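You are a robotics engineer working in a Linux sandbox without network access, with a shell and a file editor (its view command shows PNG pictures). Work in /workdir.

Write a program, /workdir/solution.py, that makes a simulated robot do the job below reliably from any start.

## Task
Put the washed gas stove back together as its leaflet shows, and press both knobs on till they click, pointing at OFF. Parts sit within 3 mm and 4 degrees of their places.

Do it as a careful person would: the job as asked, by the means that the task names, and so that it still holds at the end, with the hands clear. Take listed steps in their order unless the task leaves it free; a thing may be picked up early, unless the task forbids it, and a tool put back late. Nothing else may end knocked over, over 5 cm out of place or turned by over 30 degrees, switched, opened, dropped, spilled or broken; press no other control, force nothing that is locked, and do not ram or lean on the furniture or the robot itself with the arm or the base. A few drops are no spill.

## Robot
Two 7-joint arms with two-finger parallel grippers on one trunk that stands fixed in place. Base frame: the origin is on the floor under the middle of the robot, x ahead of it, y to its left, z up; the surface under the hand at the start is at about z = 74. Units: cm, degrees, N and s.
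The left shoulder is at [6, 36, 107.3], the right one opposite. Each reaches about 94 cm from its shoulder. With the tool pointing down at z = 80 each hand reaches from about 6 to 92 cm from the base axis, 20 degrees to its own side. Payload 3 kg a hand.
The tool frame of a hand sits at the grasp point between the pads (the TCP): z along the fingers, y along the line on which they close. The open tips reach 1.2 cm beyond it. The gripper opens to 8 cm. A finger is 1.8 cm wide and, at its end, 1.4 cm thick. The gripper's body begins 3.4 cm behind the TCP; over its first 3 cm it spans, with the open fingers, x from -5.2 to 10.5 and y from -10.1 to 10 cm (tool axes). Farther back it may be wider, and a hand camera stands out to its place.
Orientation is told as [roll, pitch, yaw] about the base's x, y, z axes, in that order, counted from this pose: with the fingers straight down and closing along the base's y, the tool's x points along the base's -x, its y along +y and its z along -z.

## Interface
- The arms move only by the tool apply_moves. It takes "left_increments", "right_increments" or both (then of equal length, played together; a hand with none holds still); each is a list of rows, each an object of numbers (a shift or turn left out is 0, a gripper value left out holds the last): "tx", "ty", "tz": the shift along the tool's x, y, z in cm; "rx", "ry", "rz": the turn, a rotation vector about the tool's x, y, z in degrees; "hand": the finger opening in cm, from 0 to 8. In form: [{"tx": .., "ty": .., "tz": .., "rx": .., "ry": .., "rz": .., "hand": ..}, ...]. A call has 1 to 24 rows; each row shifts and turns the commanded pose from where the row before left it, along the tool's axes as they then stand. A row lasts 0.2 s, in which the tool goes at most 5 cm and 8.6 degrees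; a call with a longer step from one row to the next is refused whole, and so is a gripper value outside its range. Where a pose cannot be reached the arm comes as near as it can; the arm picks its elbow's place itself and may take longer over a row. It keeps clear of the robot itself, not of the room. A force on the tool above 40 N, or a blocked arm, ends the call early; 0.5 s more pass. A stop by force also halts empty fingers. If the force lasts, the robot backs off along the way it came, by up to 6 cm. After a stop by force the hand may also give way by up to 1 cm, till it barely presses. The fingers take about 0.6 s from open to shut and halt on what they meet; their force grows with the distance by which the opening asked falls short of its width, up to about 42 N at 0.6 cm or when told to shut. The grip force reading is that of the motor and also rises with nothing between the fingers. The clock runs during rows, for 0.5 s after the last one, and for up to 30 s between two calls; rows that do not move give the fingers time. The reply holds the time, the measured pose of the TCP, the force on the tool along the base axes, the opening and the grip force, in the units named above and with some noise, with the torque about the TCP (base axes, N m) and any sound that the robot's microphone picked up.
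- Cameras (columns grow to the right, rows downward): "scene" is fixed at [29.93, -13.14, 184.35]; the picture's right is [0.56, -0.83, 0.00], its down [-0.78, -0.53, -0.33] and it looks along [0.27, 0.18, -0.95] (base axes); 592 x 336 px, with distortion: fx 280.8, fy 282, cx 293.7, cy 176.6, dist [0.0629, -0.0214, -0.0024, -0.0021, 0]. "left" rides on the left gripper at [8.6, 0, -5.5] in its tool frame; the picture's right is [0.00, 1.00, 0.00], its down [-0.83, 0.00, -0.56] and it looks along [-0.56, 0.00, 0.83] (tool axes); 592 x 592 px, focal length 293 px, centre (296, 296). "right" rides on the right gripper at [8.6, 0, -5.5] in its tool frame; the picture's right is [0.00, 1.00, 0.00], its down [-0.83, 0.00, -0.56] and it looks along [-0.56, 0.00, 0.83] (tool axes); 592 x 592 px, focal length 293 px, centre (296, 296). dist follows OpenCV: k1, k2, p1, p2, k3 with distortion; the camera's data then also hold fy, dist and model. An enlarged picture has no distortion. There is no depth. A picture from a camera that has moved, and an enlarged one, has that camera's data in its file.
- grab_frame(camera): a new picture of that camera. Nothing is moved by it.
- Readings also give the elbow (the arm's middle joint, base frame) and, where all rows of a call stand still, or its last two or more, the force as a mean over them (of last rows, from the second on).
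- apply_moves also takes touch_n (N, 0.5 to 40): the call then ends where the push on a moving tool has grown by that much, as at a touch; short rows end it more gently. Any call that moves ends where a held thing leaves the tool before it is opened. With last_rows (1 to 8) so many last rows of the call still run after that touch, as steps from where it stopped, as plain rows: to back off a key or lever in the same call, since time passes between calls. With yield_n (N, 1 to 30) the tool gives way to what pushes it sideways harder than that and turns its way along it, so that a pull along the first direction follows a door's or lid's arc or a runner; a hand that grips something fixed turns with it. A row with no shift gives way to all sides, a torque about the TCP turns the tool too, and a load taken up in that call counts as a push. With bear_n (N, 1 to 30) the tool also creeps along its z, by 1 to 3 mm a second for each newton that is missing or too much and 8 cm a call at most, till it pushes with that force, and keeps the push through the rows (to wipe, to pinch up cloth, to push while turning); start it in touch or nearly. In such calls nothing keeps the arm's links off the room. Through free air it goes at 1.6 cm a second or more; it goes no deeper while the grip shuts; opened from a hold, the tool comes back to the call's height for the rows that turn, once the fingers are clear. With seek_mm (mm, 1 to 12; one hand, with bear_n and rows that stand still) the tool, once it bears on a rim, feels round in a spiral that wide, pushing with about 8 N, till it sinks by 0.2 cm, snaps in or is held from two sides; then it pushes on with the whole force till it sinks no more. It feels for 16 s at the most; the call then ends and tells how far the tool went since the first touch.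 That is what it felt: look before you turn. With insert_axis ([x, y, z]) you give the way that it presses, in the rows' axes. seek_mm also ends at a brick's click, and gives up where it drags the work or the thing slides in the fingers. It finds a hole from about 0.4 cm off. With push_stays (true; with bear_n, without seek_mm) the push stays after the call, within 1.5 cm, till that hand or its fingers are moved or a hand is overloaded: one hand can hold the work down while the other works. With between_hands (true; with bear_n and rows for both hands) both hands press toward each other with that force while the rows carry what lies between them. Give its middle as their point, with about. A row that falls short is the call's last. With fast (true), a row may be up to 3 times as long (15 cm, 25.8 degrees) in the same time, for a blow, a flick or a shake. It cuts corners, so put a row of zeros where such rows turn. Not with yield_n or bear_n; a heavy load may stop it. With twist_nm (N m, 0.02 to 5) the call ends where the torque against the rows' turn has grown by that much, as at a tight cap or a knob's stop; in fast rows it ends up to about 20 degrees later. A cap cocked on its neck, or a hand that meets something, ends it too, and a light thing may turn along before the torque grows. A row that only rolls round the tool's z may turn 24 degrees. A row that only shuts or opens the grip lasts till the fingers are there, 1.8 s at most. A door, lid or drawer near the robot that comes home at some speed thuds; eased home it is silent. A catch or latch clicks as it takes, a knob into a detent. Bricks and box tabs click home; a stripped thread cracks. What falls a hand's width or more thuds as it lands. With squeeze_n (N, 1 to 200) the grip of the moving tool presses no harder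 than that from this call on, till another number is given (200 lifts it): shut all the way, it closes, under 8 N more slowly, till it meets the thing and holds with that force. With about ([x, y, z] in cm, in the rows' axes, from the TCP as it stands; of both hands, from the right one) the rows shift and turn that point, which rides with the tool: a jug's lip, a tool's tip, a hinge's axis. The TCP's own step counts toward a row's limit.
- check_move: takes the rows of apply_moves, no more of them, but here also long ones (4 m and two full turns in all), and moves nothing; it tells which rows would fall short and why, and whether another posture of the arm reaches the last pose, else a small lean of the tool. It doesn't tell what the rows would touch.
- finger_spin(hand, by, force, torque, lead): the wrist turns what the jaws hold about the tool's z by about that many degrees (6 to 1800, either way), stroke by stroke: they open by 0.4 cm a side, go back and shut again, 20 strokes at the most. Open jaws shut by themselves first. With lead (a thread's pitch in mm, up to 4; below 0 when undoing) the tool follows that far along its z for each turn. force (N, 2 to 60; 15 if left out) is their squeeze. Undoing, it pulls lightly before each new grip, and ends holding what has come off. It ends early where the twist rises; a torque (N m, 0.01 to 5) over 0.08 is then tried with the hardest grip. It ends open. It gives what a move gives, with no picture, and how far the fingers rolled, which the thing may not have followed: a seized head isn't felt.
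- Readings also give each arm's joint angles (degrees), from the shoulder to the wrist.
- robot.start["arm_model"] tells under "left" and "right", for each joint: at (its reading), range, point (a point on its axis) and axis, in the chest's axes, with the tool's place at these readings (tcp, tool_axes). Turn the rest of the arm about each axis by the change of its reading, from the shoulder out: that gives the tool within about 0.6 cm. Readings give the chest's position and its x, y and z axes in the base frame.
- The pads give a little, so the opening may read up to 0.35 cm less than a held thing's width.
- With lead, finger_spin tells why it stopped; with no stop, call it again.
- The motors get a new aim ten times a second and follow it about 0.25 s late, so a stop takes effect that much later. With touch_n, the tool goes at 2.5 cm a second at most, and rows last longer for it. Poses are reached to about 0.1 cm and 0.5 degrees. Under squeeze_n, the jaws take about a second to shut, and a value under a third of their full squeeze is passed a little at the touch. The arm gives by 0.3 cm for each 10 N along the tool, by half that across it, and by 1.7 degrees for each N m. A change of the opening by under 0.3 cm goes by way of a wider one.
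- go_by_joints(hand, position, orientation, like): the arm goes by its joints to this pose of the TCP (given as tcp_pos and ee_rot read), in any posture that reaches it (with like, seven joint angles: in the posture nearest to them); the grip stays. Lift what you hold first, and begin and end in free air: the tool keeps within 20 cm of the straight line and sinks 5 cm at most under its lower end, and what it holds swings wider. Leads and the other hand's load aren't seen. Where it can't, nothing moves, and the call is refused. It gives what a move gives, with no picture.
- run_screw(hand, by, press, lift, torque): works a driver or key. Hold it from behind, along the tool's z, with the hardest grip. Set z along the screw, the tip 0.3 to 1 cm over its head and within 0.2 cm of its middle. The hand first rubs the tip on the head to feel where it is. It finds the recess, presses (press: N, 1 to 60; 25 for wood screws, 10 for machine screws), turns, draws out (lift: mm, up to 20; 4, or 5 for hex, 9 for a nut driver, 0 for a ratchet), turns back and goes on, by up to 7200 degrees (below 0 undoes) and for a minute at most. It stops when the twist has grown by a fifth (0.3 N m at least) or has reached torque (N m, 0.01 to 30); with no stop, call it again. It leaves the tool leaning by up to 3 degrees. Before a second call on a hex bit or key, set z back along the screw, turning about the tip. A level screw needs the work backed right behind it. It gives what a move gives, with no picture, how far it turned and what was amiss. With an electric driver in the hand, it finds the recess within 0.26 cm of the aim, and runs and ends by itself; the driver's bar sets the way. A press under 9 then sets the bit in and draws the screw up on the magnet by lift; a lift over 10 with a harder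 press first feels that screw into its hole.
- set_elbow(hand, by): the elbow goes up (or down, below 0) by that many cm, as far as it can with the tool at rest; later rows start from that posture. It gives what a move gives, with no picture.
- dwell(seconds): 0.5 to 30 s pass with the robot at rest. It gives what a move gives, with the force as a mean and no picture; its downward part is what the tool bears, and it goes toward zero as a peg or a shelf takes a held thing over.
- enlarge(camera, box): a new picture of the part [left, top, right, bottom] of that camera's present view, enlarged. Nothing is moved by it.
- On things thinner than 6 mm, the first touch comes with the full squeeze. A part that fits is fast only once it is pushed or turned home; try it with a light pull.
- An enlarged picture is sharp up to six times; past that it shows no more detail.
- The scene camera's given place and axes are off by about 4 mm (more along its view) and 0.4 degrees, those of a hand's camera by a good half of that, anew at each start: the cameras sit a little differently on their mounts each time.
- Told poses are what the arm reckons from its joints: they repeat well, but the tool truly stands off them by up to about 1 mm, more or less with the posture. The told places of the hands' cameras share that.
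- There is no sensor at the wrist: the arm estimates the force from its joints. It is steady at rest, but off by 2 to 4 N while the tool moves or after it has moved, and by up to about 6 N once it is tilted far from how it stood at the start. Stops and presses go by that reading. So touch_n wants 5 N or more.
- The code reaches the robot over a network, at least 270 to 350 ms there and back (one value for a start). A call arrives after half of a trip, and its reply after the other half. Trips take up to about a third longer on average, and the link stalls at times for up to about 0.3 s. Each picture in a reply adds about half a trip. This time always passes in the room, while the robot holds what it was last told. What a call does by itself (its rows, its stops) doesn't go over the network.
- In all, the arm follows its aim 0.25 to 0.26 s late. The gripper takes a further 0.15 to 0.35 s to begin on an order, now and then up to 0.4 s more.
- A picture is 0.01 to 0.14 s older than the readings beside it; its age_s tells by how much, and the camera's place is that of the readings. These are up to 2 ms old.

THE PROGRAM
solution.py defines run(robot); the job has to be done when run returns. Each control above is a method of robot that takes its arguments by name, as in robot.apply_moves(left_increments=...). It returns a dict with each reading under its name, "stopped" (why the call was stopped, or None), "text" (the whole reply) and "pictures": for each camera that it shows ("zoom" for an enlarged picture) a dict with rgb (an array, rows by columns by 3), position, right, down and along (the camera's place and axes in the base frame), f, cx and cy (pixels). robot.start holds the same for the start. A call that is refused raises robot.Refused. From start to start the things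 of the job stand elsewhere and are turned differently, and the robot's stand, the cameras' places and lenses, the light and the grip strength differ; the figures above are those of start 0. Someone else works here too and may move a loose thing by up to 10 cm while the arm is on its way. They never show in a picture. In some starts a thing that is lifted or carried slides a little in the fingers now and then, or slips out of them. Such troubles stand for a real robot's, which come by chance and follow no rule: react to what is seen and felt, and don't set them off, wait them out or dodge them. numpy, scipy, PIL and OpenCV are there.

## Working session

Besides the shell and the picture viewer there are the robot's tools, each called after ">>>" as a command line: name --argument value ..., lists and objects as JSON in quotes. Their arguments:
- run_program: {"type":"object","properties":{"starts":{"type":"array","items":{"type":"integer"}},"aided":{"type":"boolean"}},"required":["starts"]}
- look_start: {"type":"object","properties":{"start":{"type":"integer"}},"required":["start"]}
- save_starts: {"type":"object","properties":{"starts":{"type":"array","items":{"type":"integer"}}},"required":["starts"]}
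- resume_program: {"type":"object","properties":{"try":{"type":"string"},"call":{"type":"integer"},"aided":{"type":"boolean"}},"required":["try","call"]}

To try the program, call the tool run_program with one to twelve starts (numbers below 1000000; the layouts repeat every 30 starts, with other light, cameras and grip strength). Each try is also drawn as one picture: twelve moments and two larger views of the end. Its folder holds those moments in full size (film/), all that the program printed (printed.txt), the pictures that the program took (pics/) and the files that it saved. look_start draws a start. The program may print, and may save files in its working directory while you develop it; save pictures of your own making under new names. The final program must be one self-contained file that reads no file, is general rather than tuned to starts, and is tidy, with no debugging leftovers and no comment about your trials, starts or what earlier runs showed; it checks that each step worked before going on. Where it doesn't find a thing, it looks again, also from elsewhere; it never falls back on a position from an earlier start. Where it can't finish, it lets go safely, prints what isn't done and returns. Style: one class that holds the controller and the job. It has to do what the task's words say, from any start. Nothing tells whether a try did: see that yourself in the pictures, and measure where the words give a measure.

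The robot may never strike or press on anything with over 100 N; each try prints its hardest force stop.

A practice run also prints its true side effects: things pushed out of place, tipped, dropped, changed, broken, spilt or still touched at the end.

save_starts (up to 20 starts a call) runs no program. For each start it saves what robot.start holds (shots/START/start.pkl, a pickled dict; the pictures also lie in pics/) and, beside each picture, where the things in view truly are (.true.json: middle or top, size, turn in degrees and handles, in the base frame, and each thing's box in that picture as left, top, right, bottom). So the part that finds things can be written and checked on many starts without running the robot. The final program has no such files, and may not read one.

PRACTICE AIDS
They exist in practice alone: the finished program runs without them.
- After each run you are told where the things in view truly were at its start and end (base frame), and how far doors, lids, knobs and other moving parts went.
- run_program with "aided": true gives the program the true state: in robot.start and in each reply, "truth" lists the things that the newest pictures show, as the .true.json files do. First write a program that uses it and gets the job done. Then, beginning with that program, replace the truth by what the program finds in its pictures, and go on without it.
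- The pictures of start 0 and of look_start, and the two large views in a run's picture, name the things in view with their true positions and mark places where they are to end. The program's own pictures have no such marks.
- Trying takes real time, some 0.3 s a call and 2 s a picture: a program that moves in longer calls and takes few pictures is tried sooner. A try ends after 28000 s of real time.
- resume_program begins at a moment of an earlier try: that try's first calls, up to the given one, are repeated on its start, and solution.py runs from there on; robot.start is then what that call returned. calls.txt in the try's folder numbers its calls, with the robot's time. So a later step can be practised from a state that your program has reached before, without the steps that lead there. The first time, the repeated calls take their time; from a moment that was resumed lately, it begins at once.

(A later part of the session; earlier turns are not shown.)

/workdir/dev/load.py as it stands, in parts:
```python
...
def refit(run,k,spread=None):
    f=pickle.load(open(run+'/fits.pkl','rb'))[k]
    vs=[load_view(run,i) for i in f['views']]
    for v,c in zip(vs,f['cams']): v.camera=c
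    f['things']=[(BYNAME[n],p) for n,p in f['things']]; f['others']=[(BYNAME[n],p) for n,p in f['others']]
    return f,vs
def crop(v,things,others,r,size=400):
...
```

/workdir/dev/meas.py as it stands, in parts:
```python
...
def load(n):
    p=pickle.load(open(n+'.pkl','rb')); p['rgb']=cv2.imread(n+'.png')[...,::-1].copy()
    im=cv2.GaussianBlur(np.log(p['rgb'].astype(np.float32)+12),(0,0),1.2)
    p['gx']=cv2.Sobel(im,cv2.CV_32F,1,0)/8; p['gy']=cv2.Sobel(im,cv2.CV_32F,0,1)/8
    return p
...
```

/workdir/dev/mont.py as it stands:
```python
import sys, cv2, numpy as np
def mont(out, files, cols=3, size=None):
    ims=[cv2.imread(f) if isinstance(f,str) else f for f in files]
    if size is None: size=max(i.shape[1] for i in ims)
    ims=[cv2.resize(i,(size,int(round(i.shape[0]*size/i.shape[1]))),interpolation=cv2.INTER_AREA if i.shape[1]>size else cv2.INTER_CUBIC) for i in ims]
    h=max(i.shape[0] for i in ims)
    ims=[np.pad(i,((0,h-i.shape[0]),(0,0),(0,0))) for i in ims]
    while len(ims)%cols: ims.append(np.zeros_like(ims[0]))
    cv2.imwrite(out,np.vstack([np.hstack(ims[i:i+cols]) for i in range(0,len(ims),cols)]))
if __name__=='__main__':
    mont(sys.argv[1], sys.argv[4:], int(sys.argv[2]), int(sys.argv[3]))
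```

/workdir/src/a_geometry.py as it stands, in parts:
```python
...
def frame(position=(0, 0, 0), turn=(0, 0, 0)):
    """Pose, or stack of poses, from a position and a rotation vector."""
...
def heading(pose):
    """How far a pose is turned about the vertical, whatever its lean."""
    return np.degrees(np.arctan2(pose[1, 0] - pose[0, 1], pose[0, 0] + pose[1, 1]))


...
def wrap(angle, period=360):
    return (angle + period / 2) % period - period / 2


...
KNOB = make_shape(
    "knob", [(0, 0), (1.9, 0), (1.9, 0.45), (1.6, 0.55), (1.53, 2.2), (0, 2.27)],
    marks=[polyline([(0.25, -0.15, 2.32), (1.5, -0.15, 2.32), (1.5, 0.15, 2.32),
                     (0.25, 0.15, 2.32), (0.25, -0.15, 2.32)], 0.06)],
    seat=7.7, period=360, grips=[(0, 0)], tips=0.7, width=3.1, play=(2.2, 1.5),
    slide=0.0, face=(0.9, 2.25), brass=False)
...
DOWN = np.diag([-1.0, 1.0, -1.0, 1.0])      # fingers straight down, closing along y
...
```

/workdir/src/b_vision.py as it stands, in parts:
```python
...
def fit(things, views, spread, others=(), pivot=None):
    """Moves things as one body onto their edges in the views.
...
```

View /workdir/runs/008_start0/film.png

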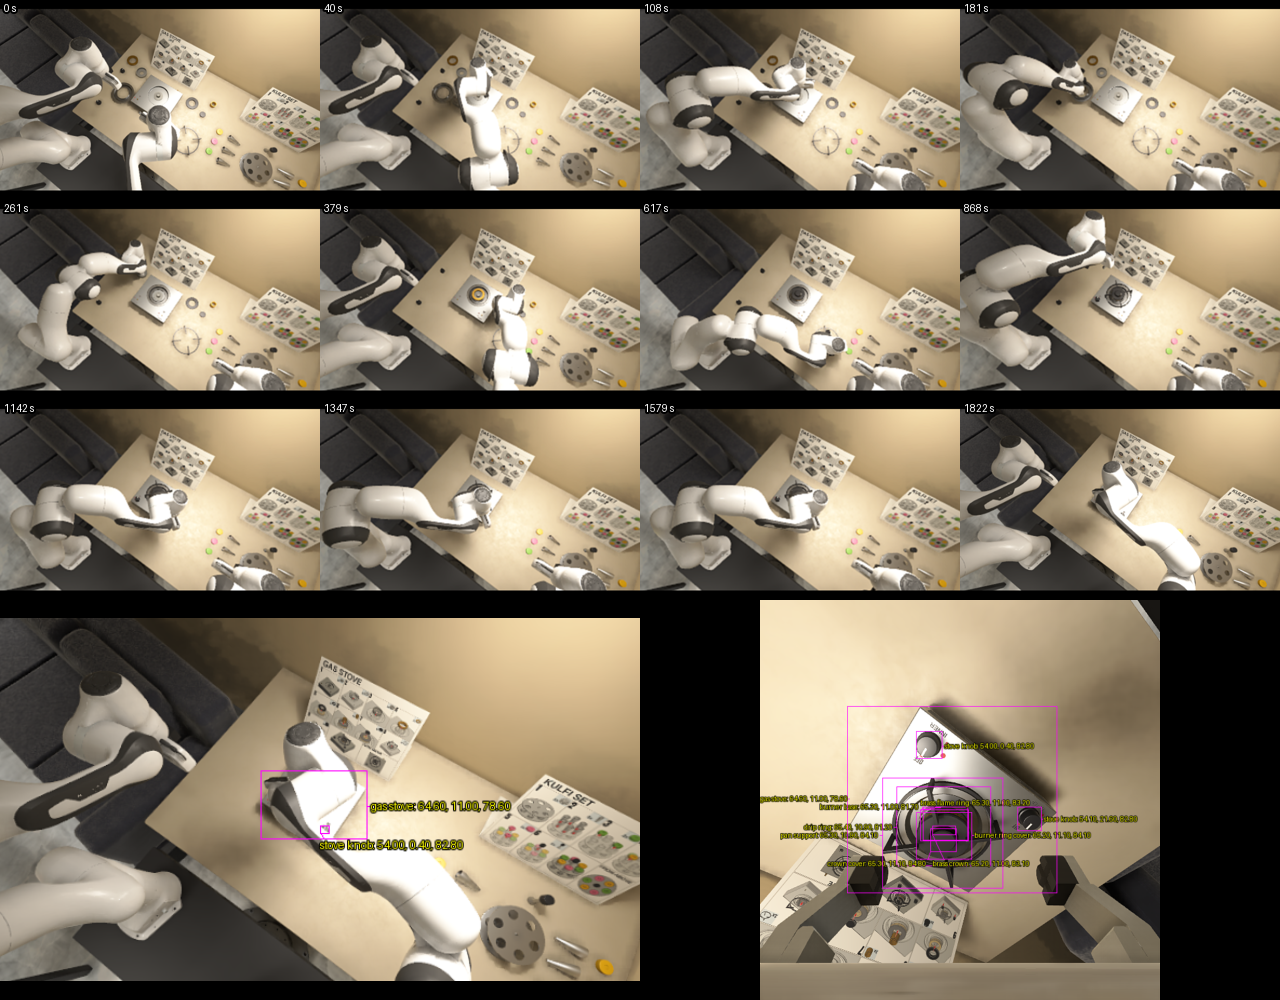

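```bash
cd /workdir && grep -h -e "PICK right" -e "travel failed" runs/008_start0/log.txt | sed 's/=> .* tool/tool/' | cut -c1-170; python3 - <<'EOF'
import pickle
d=pickle.load(open('/workdir/shots/0/start.pkl','rb'))
print(d['arm_model']['left']); print(d['arm_model']['right'])
for i in range(0,20,2):
    d=pickle.load(open(f'/workdir/shots/{i}/start.pkl','rb'))
    print(i,d['left_tcp_pos'],d['left_joint angles'],d['right_tcp_pos'],d['right_joint angles'],d['chest position'])
EOF
```

```text
[118 387s] PICK right ring cover tool (73.48 -11.53 78.82 h75.1 l0.1) w 0.00 J [21, 51, -2, 83, 2, 45, -56] cpu 0
[128 413s] PICK right ring cover tool (73.19 -13.40 78.77 h105.2 l0.1) w 2.39 J [17, 50, 2, 86, -2, 44, -86] cpu 0
[148 469s] PICK right crown tool (84.40 -26.01 80.97 h14.9 l8.1) w 4.00 J [14, 60, -10, 66, 14, 47, -14] cpu 0
[169 526s] PICK right crown cover tool (73.42 -23.38 78.97 h59.8 l0.3) w 4.28 J [15, 46, -5, 93, 6, 42, -52] cpu 0
[192 625s]   travel failed left (68.94 7.29 89.61 h-45.0 l0.2) (51.13 -18.94 91.63 h-120.4 l0.4) [35.7, 39.7, 19.1, 85.8, -15.0, 56.9, -61.4] 0.0002912855977810181
[286 972s]   travel failed right (65.75 -32.50 109.36 h0.0 l8.0) (90.05 -4.83 104.41 h17.1 l32.0) [24.0, 67.9, -12.1, 26.4, 10.1, 54.3, 2.0] 0.004229592025607428
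[298 1019s]   travel failed left (103.67 -7.55 97.88 h-21.3 l8.0) (81.25 7.50 111.86 h-64.7 l20.0) [20.4, 57.1, 16.1, 27.5, -31.6, 87.7, -37.4] inf
[358 1207s] PICK right knob tool (54.07 0.39 87.01 h85.7 l1.6) w 3.04 J [47, 25, -10, 117, 5, 37, -52] cpu 0
[389 1307s] PICK right knob tool (54.11 0.52 86.87 h79.1 l1.5) w 3.10 J [57, 27, -20, 116, 13, 38, -50] cpu 0
[420 1407s] PICK right knob tool (54.19 0.49 86.93 h78.7 l1.3) w 3.10 J [68, 30, -32, 116, 22, 40, -56] cpu 0
[451 1510s] PICK right knob tool (54.09 0.38 86.94 h79.2 l1.0) w 3.10 J [80, 34, -44, 115, 34, 44, -64] cpu 0
[482 1606s] PICK right knob tool (54.15 0.50 86.95 h79.1 l0.1) w 3.10 J [158, -52, -114, 111, -58, 58, -7] cpu 0
[513 1702s] PICK right knob tool (54.11 0.48 86.90 h78.5 l1.6) w 3.10 J [151, -74, -99, 111, -80, 76, 1] cpu 0
[527 1734s]   travel failed right (42.00 -44.00 108.00 h0.0 l0.0) (52.89 5.56 106.08 h37.4 l7.8) [163.8, -56.5, -92.9, 89.4, -52.0, 94.4, 34.5] 0.0008800333900965476
[528 1737s]   travel failed left (51.20 -1.06 98.82 h-36.4 l0.0) (46.90 19.56 108.04 h-19.8 l0.4) [11.4, -19.2, 10.0, 137.5, 3.3, 61.3, -0.5] 0.004174203596156379
[532 1744s]   travel failed left (55.09 1.67 98.82 h-126.4 l0.0) (50.51 14.44 106.98 h-51.5 l5.9) [15.8, -9.8, 8.1, 130.4, 8.2, 57.8, -32.0] 0.003677401922865075
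[534 1761s]   travel failed left (52.55 -5.66 94.03 h-37.2 l8.0) (50.89 12.82 106.85 h-50.3 l5.5) [16.0, -8.1, 9.3, 128.6, 7.9, 58.1, -29.2] 0.004576588170599051
[544 1786s] PICK right knob tool (54.09 0.63 86.85 h83.3 l3.5) w 3.07 J [150, -73, -100, 111, -77, 71, -5] cpu 0
[560 1822s]   travel failed right (42.00 -44.00 108.00 h0.0 l0.0) (52.90 5.44 105.83 h36.7 l8.0) [163.6, -54.9, -94.4, 89.9, -50.2, 93.0, 34.3] 0.0008800333900965476
{'at': [3.22, -26.72, 3.65, 138.81, 1.77, 67.89, 5.79], 'range': [[-164.0, 164.0], [-99.0, 99.0], [-164.0, 164.0], [6.0, 174.0], [-164.0, 164.0], [-33.0, 179.0], [-209.0, 119.0]], 'point': [[6.0, 36.0, 0.0], [6.0, 36.0, 0.0], [-8.19, 36.8, 28.23], [-0.87, 35.86, 31.93], [37.58, 31.69, 25.1], [37.58, 31.69, 25.1], [46.33, 30.8, 14.4]], 'axis': [[0.0, 0.0, -1.0], [0.0561, 0.9984, 0.0], [0.4489, -0.0252, -0.8932], [0.1128, 0.9932, 0.0286], [-0.9216, 0.0938, 0.3767], [0.1012, 0.9949, 0.0], [0.0003, 0.0, 1.0]], 'slides': [False, False, False, False, False, False, False], 'tcp': [46.33, 30.8, 4.4], 'tool_axes': [[-1.0, 0.0004, 0.0003], [0.0004, 1.0, 0.0], [-0.0003, 0.0, -1.0]]}
{'at': [32.13, -17.28, 8.0, 132.14, 2.62, 65.03, 38.64], 'range': [[-164.0, 164.0], [-99.0, 99.0], [-164.0, 164.0], [6.0, 174.0], [-164.0, 164.0], [-33.0, 179.0], [-209.0, 119.0]], 'point': [[6.0, -36.0, 0.0], [6.0, -36.0, 0.0], [-1.95, -40.99, 30.17], [4.05, -35.87, 32.6], [33.71, -11.66, 23.84], [33.71, -11.66, 23.84], [40.57, -6.16, 13.14]], 'axis': [[0.0, 0.0, 1.0], [-0.5318, 0.8468, 0.0], [-0.2516, -0.158, 0.9549], [-0.6391, 0.768, -0.0413], [0.7077, 0.5662, -0.4226], [-0.6247, 0.7809, 0.0001], [-0.0004, -0.0001, -1.0]], 'slides': [False, False, False, False, False, False, False], 'tcp': [40.57, -6.16, 3.14], 'tool_axes': [[-1.0, -0.0003, 0.0004], [-0.0004, 1.0, -0.0001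], [-0.0004, -0.0001, -1.0]]}
0 [46.31, 30.79, 111.71] [3.2, -26.7, 3.7, 138.8, 1.8, 67.9, 5.8] [40.56, -6.16, 110.45] [32.1, -17.3, 8.0, 132.1, 2.6, 65.0, 38.6] [-0.0, -0.01, 107.31]
2 [56.85, 23.45, 103.89] [9.2, -2.1, 4.7, 126.0, 0.2, 56.0, 13.7] [56.68, -20.98, 110.15] [11.2, -4.5, 5.2, 119.3, 0.4, 65.2, 16.2] [-0.01, 0.01, 107.3]
4 [53.51, 18.89, 105.92] [14.8, -6.5, 4.8, 127.9, 0.6, 58.5, 19.3] [62.2, -21.11, 108.04] [9.7, 5.4, 5.3, 110.4, -0.5, 64.3, 15.2] [-0.01, -0.01, 107.31]
6 [41.64, 31.34, 102.56] [4.3, -30.7, 3.1, 155.9, 2.0, 54.7, 5.9] [53.09, -10.65, 109.17] [21.3, -3.1, 6.9, 119.1, 0.3, 63.9, 28.0] [-0.0, -0.0, 107.3]
8 [54.07, 35.38, 104.0] [0.5, -9.4, 0.2, 134.2, -0.1, 55.1, 0.6] [64.47, -21.68, 103.06] [9.5, 11.3, 4.6, 110.0, -1.1, 58.7, 14.5] [-0.0, -0.02, 107.3]
10 [50.19, 21.45, 111.73] [8.1, -16.3, 9.3, 129.2, 2.8, 66.9, 15.9] [57.85, -16.38, 111.32] [16.6, -0.4, 4.1, 112.8, 0.0, 67.7, 20.7] [0.01, 0.01, 107.31]
12 [54.61, 31.93, 111.25] [-0.2, -12.0, 4.6, 125.8, 1.1, 66.2, 4.0] [64.37, -25.56, 104.0] [5.4, 9.3, 5.0, 111.3, -0.9, 59.4, 10.8] [0.02, -0.0, 107.28]
14 [46.99, 21.25, 111.58] [12.4, -21.4, 6.7, 134.3, 2.6, 67.1, 17.6] [55.71, -13.08, 108.11] [16.8, -0.5, 8.0, 117.5, 0.1, 62.9, 24.6] [0.01, -0.01, 107.3]
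16 [55.29, 20.61, 107.86] [11.1, -5.7, 6.1, 124.0, 0.6, 61.6, 17.0] [62.69, -20.5, 102.76] [10.7, 9.1, 4.8, 113.5, -0.9, 57.3, 15.9] [-0.0, 0.01, 107.3]
18 [52.27, 29.94, 109.14] [2.4, -14.9, 4.7, 131.9, 1.4, 62.9, 6.3] [61.27, -21.44, 109.77] [10.2, 3.1, 4.7, 110.7, -0.3, 66.3, 15.1] [-0.01, 0.02, 107.32]
```

```bash
cd /workdir && cat > dev/k2.py <<'EOF'
exec(open('/workdir/dev/load.py').read())
POINTER=SimpleNamespace(**{**vars(KNOB),'edges':np.vstack(KNOB.marks),'walls':[]})
for run in ('runs/008_start0','runs/008_start3','runs/008_start4'):
  fs=pickle.load(open(run+'/fits.pkl','rb')); n=0
  for k,f in enumerate(fs):
    if f['things'][0][0]!='knob' or f['who'] not in ('pick','in_hand','inspect') or f['result'][1]<.6 or (run[-1]=='0' and k>252): continue
    f,vs=refit(run,k); p=f['result'][0]
    t=min([t for t in vs[-1].d['truth'] if t['name']=='stove knob'],key=lambda t:norm(np.array(t['centre'])-p[:3,3]))
    r,q=fit([(POINTER,p)],vs,(.08,.08,0,0,0,8),pivot=p@frame((.87,0,2.3)))
    print(run[-1],k,f['who'],'true',wrap(t['yaw']+90),'body %.1f'%heading(p),'pointer %.1f q%.2f'%(heading(r),q),(inv(p)@r@frame((.87,0,2.3)))[:2,3].round(3),'rel %.0f'%wrap(heading(vs[0].d['tool']@DOWN)-heading(p)))
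f,vs=refit('runs/008_start0',102); f2,vs2=refit('runs/008_start0',219)
mont('dev/o.png',[crop(v,[(KNOB,g['result'][0])],g['others'],2.2,600) for g,w in ((f,vs),(f2,vs2)) for v in w[:1]],2)
EOF
python3 dev/k2.py
```

```text
0 99 pick true -9.0 body -9.1 pointer -9.1 q0.67 [ 0.846 -0.007] rel -44
0 100 in_hand true 14.0 body 8.5 pointer 10.9 q0.69 [0.829 0.008] rel -54
0 101 in_hand true 5.0 body 1.3 pointer 3.1 q0.75 [ 0.851 -0.002] rel -55
0 102 inspect true 3.0 body 3.2 pointer 3.3 q0.87 [ 0.84 -0.  ] rel -20
0 216 pick true 45.0 body 43.7 pointer 44.1 q0.74 [ 0.827 -0.   ] rel -105
0 217 in_hand true -5.0 body -1.2 pointer -2.5 q0.74 [ 0.85  -0.004] rel -104
0 218 in_hand true -4.0 body 0.1 pointer -1.4 q0.71 [ 0.863 -0.002] rel -104
0 219 inspect true -4.0 body -4.0 pointer -3.9 q0.90 [ 0.855 -0.   ] rel -33
0 244 inspect true -4.0 body -3.7 pointer -3.9 q0.91 [0.858 0.   ] rel -33
0 245 inspect true -4.0 body -3.7 pointer -3.9 q0.91 [0.859 0.   ] rel -33
0 246 inspect true -4.0 body -3.7 pointer -3.9 q0.91 [0.859 0.   ] rel -33
0 247 inspect true -4.0 body -3.7 pointer -3.9 q0.91 [0.859 0.   ] rel -33
0 248 pick true -4.0 body -4.1 pointer -5.7 q0.75 [ 0.864 -0.002] rel 90
0 249 in_hand true 0.0 body -2.3 pointer -3.3 q0.75 [ 0.846 -0.005] rel 92
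0 250 in_hand true 3.0 body -1.9 pointer -1.2 q0.70 [ 0.864 -0.007] rel 94
0 251 inspect true 5.0 body 4.3 pointer 4.3 q0.84 [0.878 0.001] rel 33
3 195 pick true -30.0 body -31.0 pointer -29.9 q0.74 [ 0.853 -0.001] rel -30
3 196 in_hand true 0.0 body -0.1 pointer 0.2 q0.66 [ 0.849 -0.   ] rel -30
3 197 inspect true 0.0 body -0.5 pointer -0.5 q0.88 [ 0.856 -0.   ] rel -31
3 236 pick true -32.0 body -35.8 pointer -32.7 q0.69 [0.81  0.011] rel -90
3 237 in_hand true 4.0 body 0.9 pointer 2.4 q0.74 [0.855 0.001] rel -91
3 238 in_hand true 4.0 body 2.0 pointer 5.9 q0.68 [0.851 0.006] rel -92
3 239 inspect true 2.0 body 1.5 pointer 1.9 q0.88 [ 0.857 -0.001] rel -48
4 100 pick true 75.0 body 70.7 pointer 74.6 q0.75 [0.831 0.018] rel -91
4 101 in_hand true 1.0 body -0.0 pointer 1.1 q0.70 [ 0.852 -0.   ] rel -90
4 102 inspect true 2.0 body 1.9 pointer 1.8 q0.89 [0.86  0.001] rel -31
4 116 pick true -30.0 body -30.5 pointer -30.6 q0.73 [0.845 0.002] rel -0
4 117 in_hand true 0.0 body 0.0 pointer 0.1 q0.66 [ 0.866 -0.   ] rel -0
4 118 inspect true 0.0 body -0.1 pointer 0.0 q0.86 [ 0.83  -0.001] rel -43
```

View /workdir/dev/o.png

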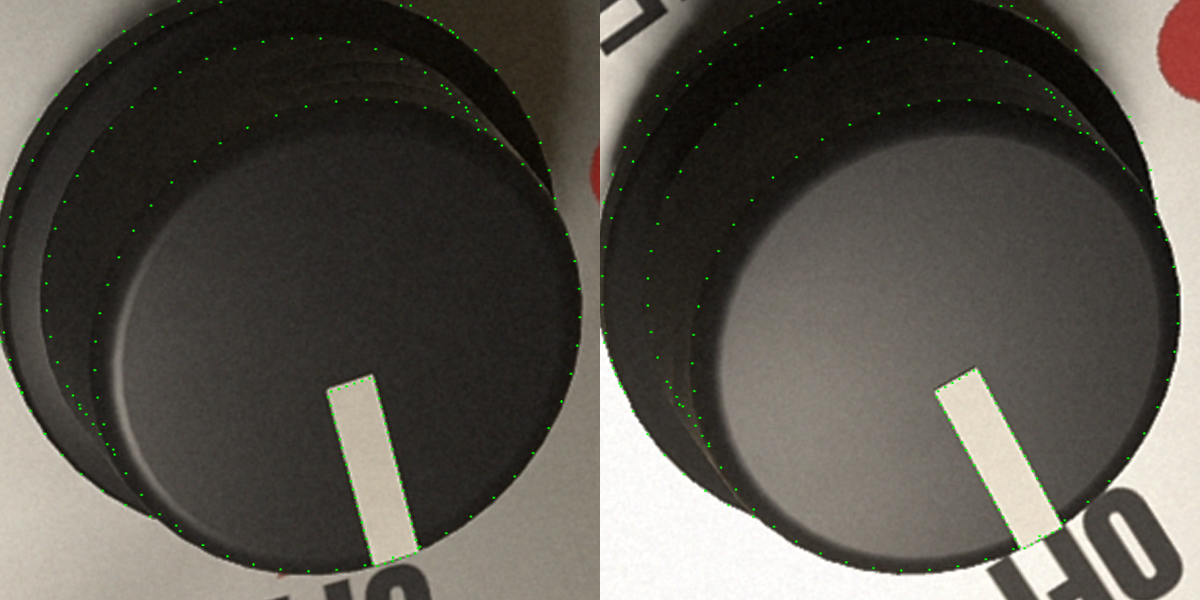

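```bash
cd /workdir && cat build.sh && wc -l src/*.py dev/*.py && cat src/a_geometry.py
```

```text
#!/bin/bash
cd /workdir
if [ "$1" = dev ]; then cat src/a_geometry.py src/b_vision.py src/c_job.py dev/tail.py > solution.py; else cat src/a_geometry.py src/b_vision.py src/c_job.py > solution.py; fi
python3 -c "import ast;ast.parse(open('solution.py').read())" && wc -l solution.py
   296 src/a_geometry.py
   324 src/b_vision.py
   588 src/c_job.py
    58 dev/base.py
    17 dev/e1.py
    25 dev/e2.py
    35 dev/e3.py
    48 dev/e4.py
     7 dev/k1.py
    12 dev/k2.py
    51 dev/load.py
    25 dev/m2.py
    42 dev/m3.py
    31 dev/m4.py
    33 dev/m5.py
    34 dev/m6.py
    47 dev/meas.py
    75 dev/mock.py
    11 dev/mont.py
    21 dev/p1.py
    17 dev/r1.py
    30 dev/t1.py
     5 dev/t2.py
    72 dev/tail.py
  1904 total
"""Puts the gas stove together as its leaflet shows and presses both knobs on at OFF.

Things are found by fitting their known edges to the pictures of the hand cameras.
Poses are 4 x 4 matrices in the base frame; units are cm, degrees and N.
"""
import itertools
from types import SimpleNamespace

import cv2
import numpy as np
from numpy.linalg import inv, norm
from scipy.optimize import least_squares
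from scipy.spatial import cKDTree
from scipy.spatial.transform import Rotation


# ---------------------------------------------------------------- geometry

def frame(position=(0, 0, 0), turn=(0, 0, 0)):
    """Pose, or stack of poses, from a position and a rotation vector."""
    position, turn = np.broadcast_arrays(np.array(position, float), np.array(turn, float))
    pose = np.zeros(position.shape[:-1] + (4, 4))
    rotation = Rotation.from_rotvec(np.array(turn).reshape(-1, 3), degrees=True).as_matrix()
    pose[..., :3, :3] = rotation.reshape(pose.shape[:-2] + (3, 3))
    pose[..., :3, 3] = position
    pose[..., 3, 3] = 1
    return pose


def spin(angle):
    return frame(turn=(0, 0, angle))


def raised(pose, height):
    return frame((0, 0, height)) @ pose


def moved(pose, points):
    return points @ np.swapaxes(pose[..., :3, :3], -1, -2) + pose[..., None, :3, 3]


def rotation_of(pose):
    return Rotation.from_matrix(pose[:3, :3]).as_rotvec(degrees=True)


def heading(pose):
    """How far a pose is turned about the vertical, whatever its lean."""
    return np.degrees(np.arctan2(pose[1, 0] - pose[0, 1], pose[0, 0] + pose[1, 1]))


def lean(pose):
    return np.degrees(np.arccos(np.clip(pose[2, 2], -1, 1)))


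def unit(vectors):
    return vectors / (norm(vectors, axis=-1, keepdims=True) + 1e-9)


def wrap(angle, period=360):
    return (angle + period / 2) % period - period / 2


def grid(*axes):
    return np.stack(np.meshgrid(*axes, indexing="ij"), -1).reshape(-1, len(axes))


def box_points(low, high, step):
    """Points on the surface of a box."""
    points = grid(*[np.linspace(a, b, int(abs(b - a) / step) + 2) for a, b in zip(low, high)])
    return points[(np.isclose(points, low) | np.isclose(points, high)).any(1)]


def box_distance(points, low, high):
    beyond = np.maximum(np.subtract(low, points), points - high)
    return norm(np.maximum(beyond, 0), axis=-1) + np.minimum(beyond.max(-1), 0)


def circle(radius, z, x=0.0, y=0.0):
    """An edge, as rows of a point and the edge's direction there."""
    angle = np.linspace(0, 2 * np.pi, int(12 + 30 * radius ** 0.7), endpoint=False)
    cos, sin = np.cos(angle), np.sin(angle)
    return np.stack([x + radius * cos, y + radius * sin, z + 0 * cos, -sin, cos, 0 * cos], 1)


def polyline(corners, step=0.25):
    """Straight edges, in the same form as circle()."""
    rows = []
    for a, b in itertools.pairwise(np.array(corners, float)):
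        length = norm(b - a)
        count = int(length / step) + 1
        rows += [np.r_[a + (b - a) * (i + 0.5) / count, (b - a) / length] for i in range(count)]
    return np.array(rows)


def thinned(rows, count):
    return rows[np.linspace(0, len(rows) - 1, min(count, len(rows))).astype(int)]


# ---------------------------------------------------------------- the things of the job

CELL, BORDER = 0.025, 3.0       # the raster on which distances to a profile are stored


def make_shape(name, profile, marks=(), bars=(), bounds=None, **facts):
    """A solid turned from a (radius, height) profile, cut to `bounds`, with boxes added."""
    profile = np.array(profile, float)
    size = ((profile.max(0) + 2 * BORDER) / CELL).astype(int)
    solid = np.zeros(size[::-1], np.uint8)
    outline = np.where(profile == 0, (-BORDER, 0), profile)
    cv2.fillPoly(solid, [np.round((outline + BORDER) / CELL).astype(np.int32)], 1)
    field = CELL * (cv2.distanceTransform(1 - solid, cv2.DIST_L2, 5)
                    - cv2.distanceTransform(solid, cv2.DIST_L2, 5))
    limit = np.inf if bounds is None else bounds[1][0]
    edges = np.vstack([circle(r, z) for r, z in profile if 0 < r < limit] + list(marks))
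    walls = [(a, b) for a, b in itertools.pairwise(profile)
             if b[1] - a[1] > 0.35 and abs(b[0] - a[0]) < 0.15 and a[0] < limit]
    section = polyline([(r, 0, z) for r, z in [*profile, profile[0]]], 1.0)
    skin = np.vstack([edges] + [circle(r, z) for r, _, z, *_ in section if 0 < r < limit])
    return SimpleNamespace(name=name, field=field, bars=bars, bounds=bounds, edges=edges,
                           marks=marks, walls=walls, radius=norm(edges[:, :2], axis=1).max(),
                           height=edges[:, 2].max(), skin=thinned(skin, 300)[:, :3], **facts)


def distance_to(shape, pose, points):
    """Distance from points to a solid, negative inside it."""
    local = moved(inv(pose), points)
    cell = (np.stack([local[..., 2], np.hypot(local[..., 0], local[..., 1])], -1) + BORDER) / CELL
    held = np.clip(cell, 0, np.array(shape.field.shape) - 1)
    index = np.round(held).astype(int)
    distance = shape.field[index[..., 0], index[..., 1]] + CELL * norm(cell - held, axis=-1)
    if shape.bounds is not None:
        distance = np.maximum(distance, box_distance(local, *shape.bounds))
    for angle, low, high in shape.bars:
        distance = np.minimum(distance, box_distance(local @ spin(angle)[:3, :3], low, high))
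    return distance


def clearance(points, solids, floor):
    """Distance from points to the nearest of the solids and the level on which they stand."""
    gap = points[..., 2] - floor
    for shape, pose in solids:
        near = points[..., 2] < pose[2, 3] + shape.height + 2
        gap[~near] = np.minimum(gap[~near], 2)
        gap[near] = np.minimum(gap[near], distance_to(shape, pose, points[near]))
    return gap


def surface_heights(places, solids, floor):
    """The height of the highest surface at each (x, y)."""
    points = np.c_[places, np.full(len(places), floor + 14)]
    falling = np.ones(len(points), bool)
    while falling.any():
        gap = clearance(points[falling], solids, floor)
        points[falling, 2] -= np.clip(gap, 0.1, 1) * (gap > 0.02)
        falling[falling] = gap > 0.02
    return points[:, 2]


def turned_edges(edges, pose):
    return np.hstack([moved(pose, edges[:, :3]), edges[:, 3:] @ pose[:3, :3].T])


# The stove's frame lies on the table under the burner; its x points to the back, as OFF does.
SPINDLES = [(-11.25, 10.6), (-11.25, -10.6)]
STOVE_PROFILE = [(0, 0), (22, 0), (22, 7.5), (7.58, 7.5), (7.4, 6.0), (3.4, 6.0), (3.4, 6.6),
                 (1.5, 6.6), (1.5, 8.9), (1.2, 9.2), (0.9, 9.2), (0.9, 8.7), (0, 8.7)]
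STOVE_BOUNDS = ((-14.8, -14.5, 0), (11.2, 14.5, 10))
BURNER = make_shape("burner", STOVE_PROFILE, bounds=STOVE_BOUNDS)
STOVE = make_shape(
    "stove", STOVE_PROFILE, bounds=STOVE_BOUNDS,
    bars=[(0, (x - 0.3, y - 0.3, 7), (x + 0.3, y + 0.3, 8.85)) for x, y in SPINDLES],
    marks=[polyline([(-14.75, -14.45, 7.5), (11.15, -14.45, 7.5), (11.15, 14.45, 7.5),
                     (-14.75, 14.45, 7.5), (-14.75, -14.45, 7.5)], 1.0)]
    + [edge for x, y in SPINDLES for edge in (
        circle(0.28, 8.9, x, y), circle(0.42, 7.53, x + 0.2, y + 2.74),
        circle(0.25, 7.53, x - 1.68, y + 2.17),
        polyline([(x + 2.03, y, 7.53), (x + 2.46, y + 0.35, 7.53), (x + 2.46, y - 0.35, 7.53),
                  (x + 2.03, y, 7.53)], 0.15))])

SUPPORT_ARMS = (45, 135, 225, 315)
SUPPORT_ARM = [(10, 0), (10, 5.2), (4, 5.2), (4, 4.1), (9.1, 4.1), (9.1, 0.95)]

# seat: height of the part's foot over the table once it is in place;  period: the turn after
# which it looks the same (0 for a round part);  grips: where the TCP goes, seen from above, with
# the fingers closing along y;  tips: the fingertips' height over the foot;  width: the opening
# on the part;  play: how much wider the fingers come and go;  slide: how far it may slide home
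# by itself where the fingers cannot follow;  face: radius and height of a ring of its own colour.
DRIP_RING = make_shape(
    "drip ring",
    [(4.75, 0), (6.6, 0), (7.4, 1.25), (8.6, 1.25), (8.6, 2.0), (8.35, 2.0), (8.35, 1.45),
     (7.2, 1.45), (6.5, 0.2), (4.95, 0.2), (4.95, 1.7), (4.75, 1.7)],
    seat=6.2, period=0, grips=[(0, 4.78), (0, -4.78)], tips=0.75, width=0.3, play=(0.6, 0.5),
    slide=0.6, face=(7.8, 1.45), brass=False)
BURNER_BASE = make_shape(
    "burner base", [(1.6, 0), (4.4, 0), (4.4, 2.2), (4.0, 2.2), (4.0, 0.8), (1.6, 0.8)],
    seat=6.6, period=0, grips=[(0, 4.15), (0, -4.15)], tips=1.1, width=0.4, play=(1.2, 0.7),
    slide=0.8, face=(2.8, 0.8), brass=False)
FLAME_RING = make_shape(
    "flame ring",
    [(3.1, 0), (3.85, 0), (3.85, 0.5), (4.6, 0.5), (4.6, 1.7), (4.5, 1.8), (3.1, 1.8)],
    seat=8.3, period=0, grips=[(0, 3.8), (0, -3.8)], tips=0.8, width=1.58, play=(1.2, 0.45),
    slide=0.3, face=(3.8, 1.8), brass=True)
RING_COVER = make_shape(
    "ring cover",
    [(2.5, 0), (2.95, 0), (2.95, 0.5), (4.8, 0.5), (4.8, 0.9), (4.6, 1.1), (2.6, 1.1), (2.5, 0.97)],
    seat=9.6, period=0, grips=[(0, 3.58), (0, -3.58)], tips=0.2, width=2.36, play=(1.1, 0.6),
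    slide=0.3, face=(3.6, 1.1), brass=False)
CROWN = make_shape(
    "crown", [(1.6, 0), (2.05, 0), (2.05, 3.4), (1.6, 3.4)],
    seat=7.4, period=0, grips=[(0, 0)], tips=2.4, width=4.03, play=(1.6, 0.6),
    slide=1.5, face=(1.82, 3.4), brass=True)
CROWN_COVER = make_shape(
    "crown cover", [(0, 0), (1.5, 0), (1.5, 0.7), (2.2, 0.7), (2.2, 1.3), (2.0, 1.5), (0, 1.5)],
    seat=10.1, period=0, grips=[(0, 0)], tips=0.45, width=4.28, play=(1.5, 0.8),
    slide=0.4, face=(1.2, 1.5), brass=False)
SUPPORT = make_shape(
    "pan support", [(8.75, 0.1), (9.35, 0.1), (9.35, 0.95), (8.75, 0.95)],
    bars=[(angle, low, high) for angle in SUPPORT_ARMS for low, high in (
        ((4, -0.3, 4.1), (10, 0.3, 5.2)), ((9.1, -0.3, 0), (10, 0.3, 5.2)))],
    marks=[turned_edges(polyline([(r, side, z) for r, z in SUPPORT_ARM], 0.4), spin(angle))
           for angle in SUPPORT_ARMS for side in (-0.3, 0.3)],
    seat=7.5, period=90, grips=[(5.2, 0), (-5.2, 0)], tips=3.6, width=0.6, play=(2.0, 1.2),
    slide=0.3, face=(9.05, 0.95), brass=False)
KNOB = make_shape(
    "knob", [(0, 0), (1.9, 0), (1.9, 0.45), (1.6, 0.55), (1.53, 2.2), (0, 2.27)],
    marks=[polyline([(0.25, -0.15, 2.32), (1.5, -0.15, 2.32), (1.5, 0.15, 2.32),
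                     (0.25, 0.15, 2.32), (0.25, -0.15, 2.32)], 0.06)],
    seat=7.7, period=360, grips=[(0, 0)], tips=0.7, width=3.1, play=(2.2, 1.5),
    slide=0.0, face=(0.9, 2.25), brass=False)

# The leaflet's steps: each part with its place in the stove's frame.
STEPS = [(part, frame((0, 0, part.seat))) for part in (
    DRIP_RING, BURNER_BASE, FLAME_RING, RING_COVER, CROWN, CROWN_COVER, SUPPORT)]
STEPS += [(KNOB, frame((x, y, KNOB.seat))) for x, y in SPINDLES]


# ---------------------------------------------------------------- the hand

DOWN = np.diag([-1.0, 1.0, -1.0, 1.0])      # fingers straight down, closing along y
CAMERA = np.array([[0, -0.828, -0.561, 8.6], [1, 0, 0, 0], [0, -0.561, 0.828, -5.5], [0, 0, 0, 1]])
BODY_BOXES = [((-2.1, -10.2, -11), (2.1, 10.2, -3.4)), ((7, -1.7, -9.3), (10.7, 1.7, -4.8)),
              ((-5.3, -4.5, -9.2), (-2, 4.5, -5.4)), ((-4.5, -4.5, -27), (4.5, 4.5, -11))]
BODY_POINTS = np.vstack([box_points(low, high, 1.8) for low, high in BODY_BOXES])


def backed(tool, distance):
    """The tool drawn back as nearly straight up as the pads can slide on what is between them."""
    closing = tool[:3, 1]
    return frame(distance * unit((0, 0, 1) - closing[2] * closing)) @ tool


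def finger_sections(width, side):
    """Corners of one finger's cross-sections, from its tip back to the gripper's body."""
    return np.array([[(x, side * (width / 2 + y), z) for x in (-half, half) for y in (near, far)]
                     for z, half, near, far in ((1.2, 0.7, 0, 1.4), (0.95, 0.9, 0, 1.4),
                                                (-0.7, 0.9, 0, 1.5), (-2.0, 1.05, 1.5, 2.6),
                                                (-3.4, 1.05, 1.5, 2.6))])


def hand_points(width):
    """Points on the hand in the tool frame, and the room that each should keep round it."""
    corners = np.concatenate([finger_sections(width, side) for side in (-1, 1)])
    share = grid(np.linspace(0, 1, 3), np.linspace(0, 1, 4))
    blend = np.stack([(1 - share[:, 0]) * (1 - share[:, 1]), (1 - share[:, 0]) * share[:, 1],
                      share[:, 0] * (1 - share[:, 1]), share[:, 0] * share[:, 1]], 1)
    fingers = (blend @ corners).reshape(-1, 3)
    room = np.r_[np.where(fingers[:, 2] > 0, 0.0, 0.3), np.full(len(BODY_POINTS), 1.2)]
    return np.vstack([fingers, BODY_POINTS]), room


# ---------------------------------------------------------------- the arms

SIDE = {"left": 1, "right": -1}
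UPPER_ARM, FOREARM, WRIST_OFFSET, HAND_LENGTH = 32.66, 39.27, 8.8, 20.7


def strain(shoulder, side, poses):
    """How awkward tool poses are for an arm with its elbow up; infinite where out of reach."""
    axis, ahead = poses[..., :3, 2], -poses[..., :3, 0]
    flange = poses[..., :3, 3] - HAND_LENGTH * axis - shoulder
    out = unit(flange * (1, 1, 0))
    forearm = out
    for _ in range(3):
        offset = unit(forearm - axis * (forearm * axis).sum(-1, keepdims=True))
        wrist = flange - WRIST_OFFSET * offset
        span = norm(wrist, axis=-1)
        fold = np.clip((span ** 2 + FOREARM ** 2 - UPPER_ARM ** 2) / (2 * span * FOREARM), -1, 1)
        slope = (np.arcsin(wrist[..., 2] / span) - np.arccos(fold) - np.radians(12))[..., None]
        forearm = np.cos(slope) * unit(wrist * (1, 1, 0)) + np.sin(slope) * (0, 0, 1)
    bend = np.degrees(np.arccos(np.clip((forearm * axis).sum(-1), -1, 1)))
    roll = side * np.degrees(np.arctan2((np.cross(ahead, offset) * axis).sum(-1),
                                        (ahead * offset).sum(-1)))
    roll = abs(wrap(roll + 45))
    possible = (span > 28) & (span < 71.7) & (roll < 150) & (bend > 12) & ((offset * out).sum(-1) > 0.3)
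    cost = 1.5 * (np.maximum(span - 67.5, 0) / 4) ** 3 + 0.4 * (roll / 150) ** 4
    return np.where(possible, cost, np.inf)
```

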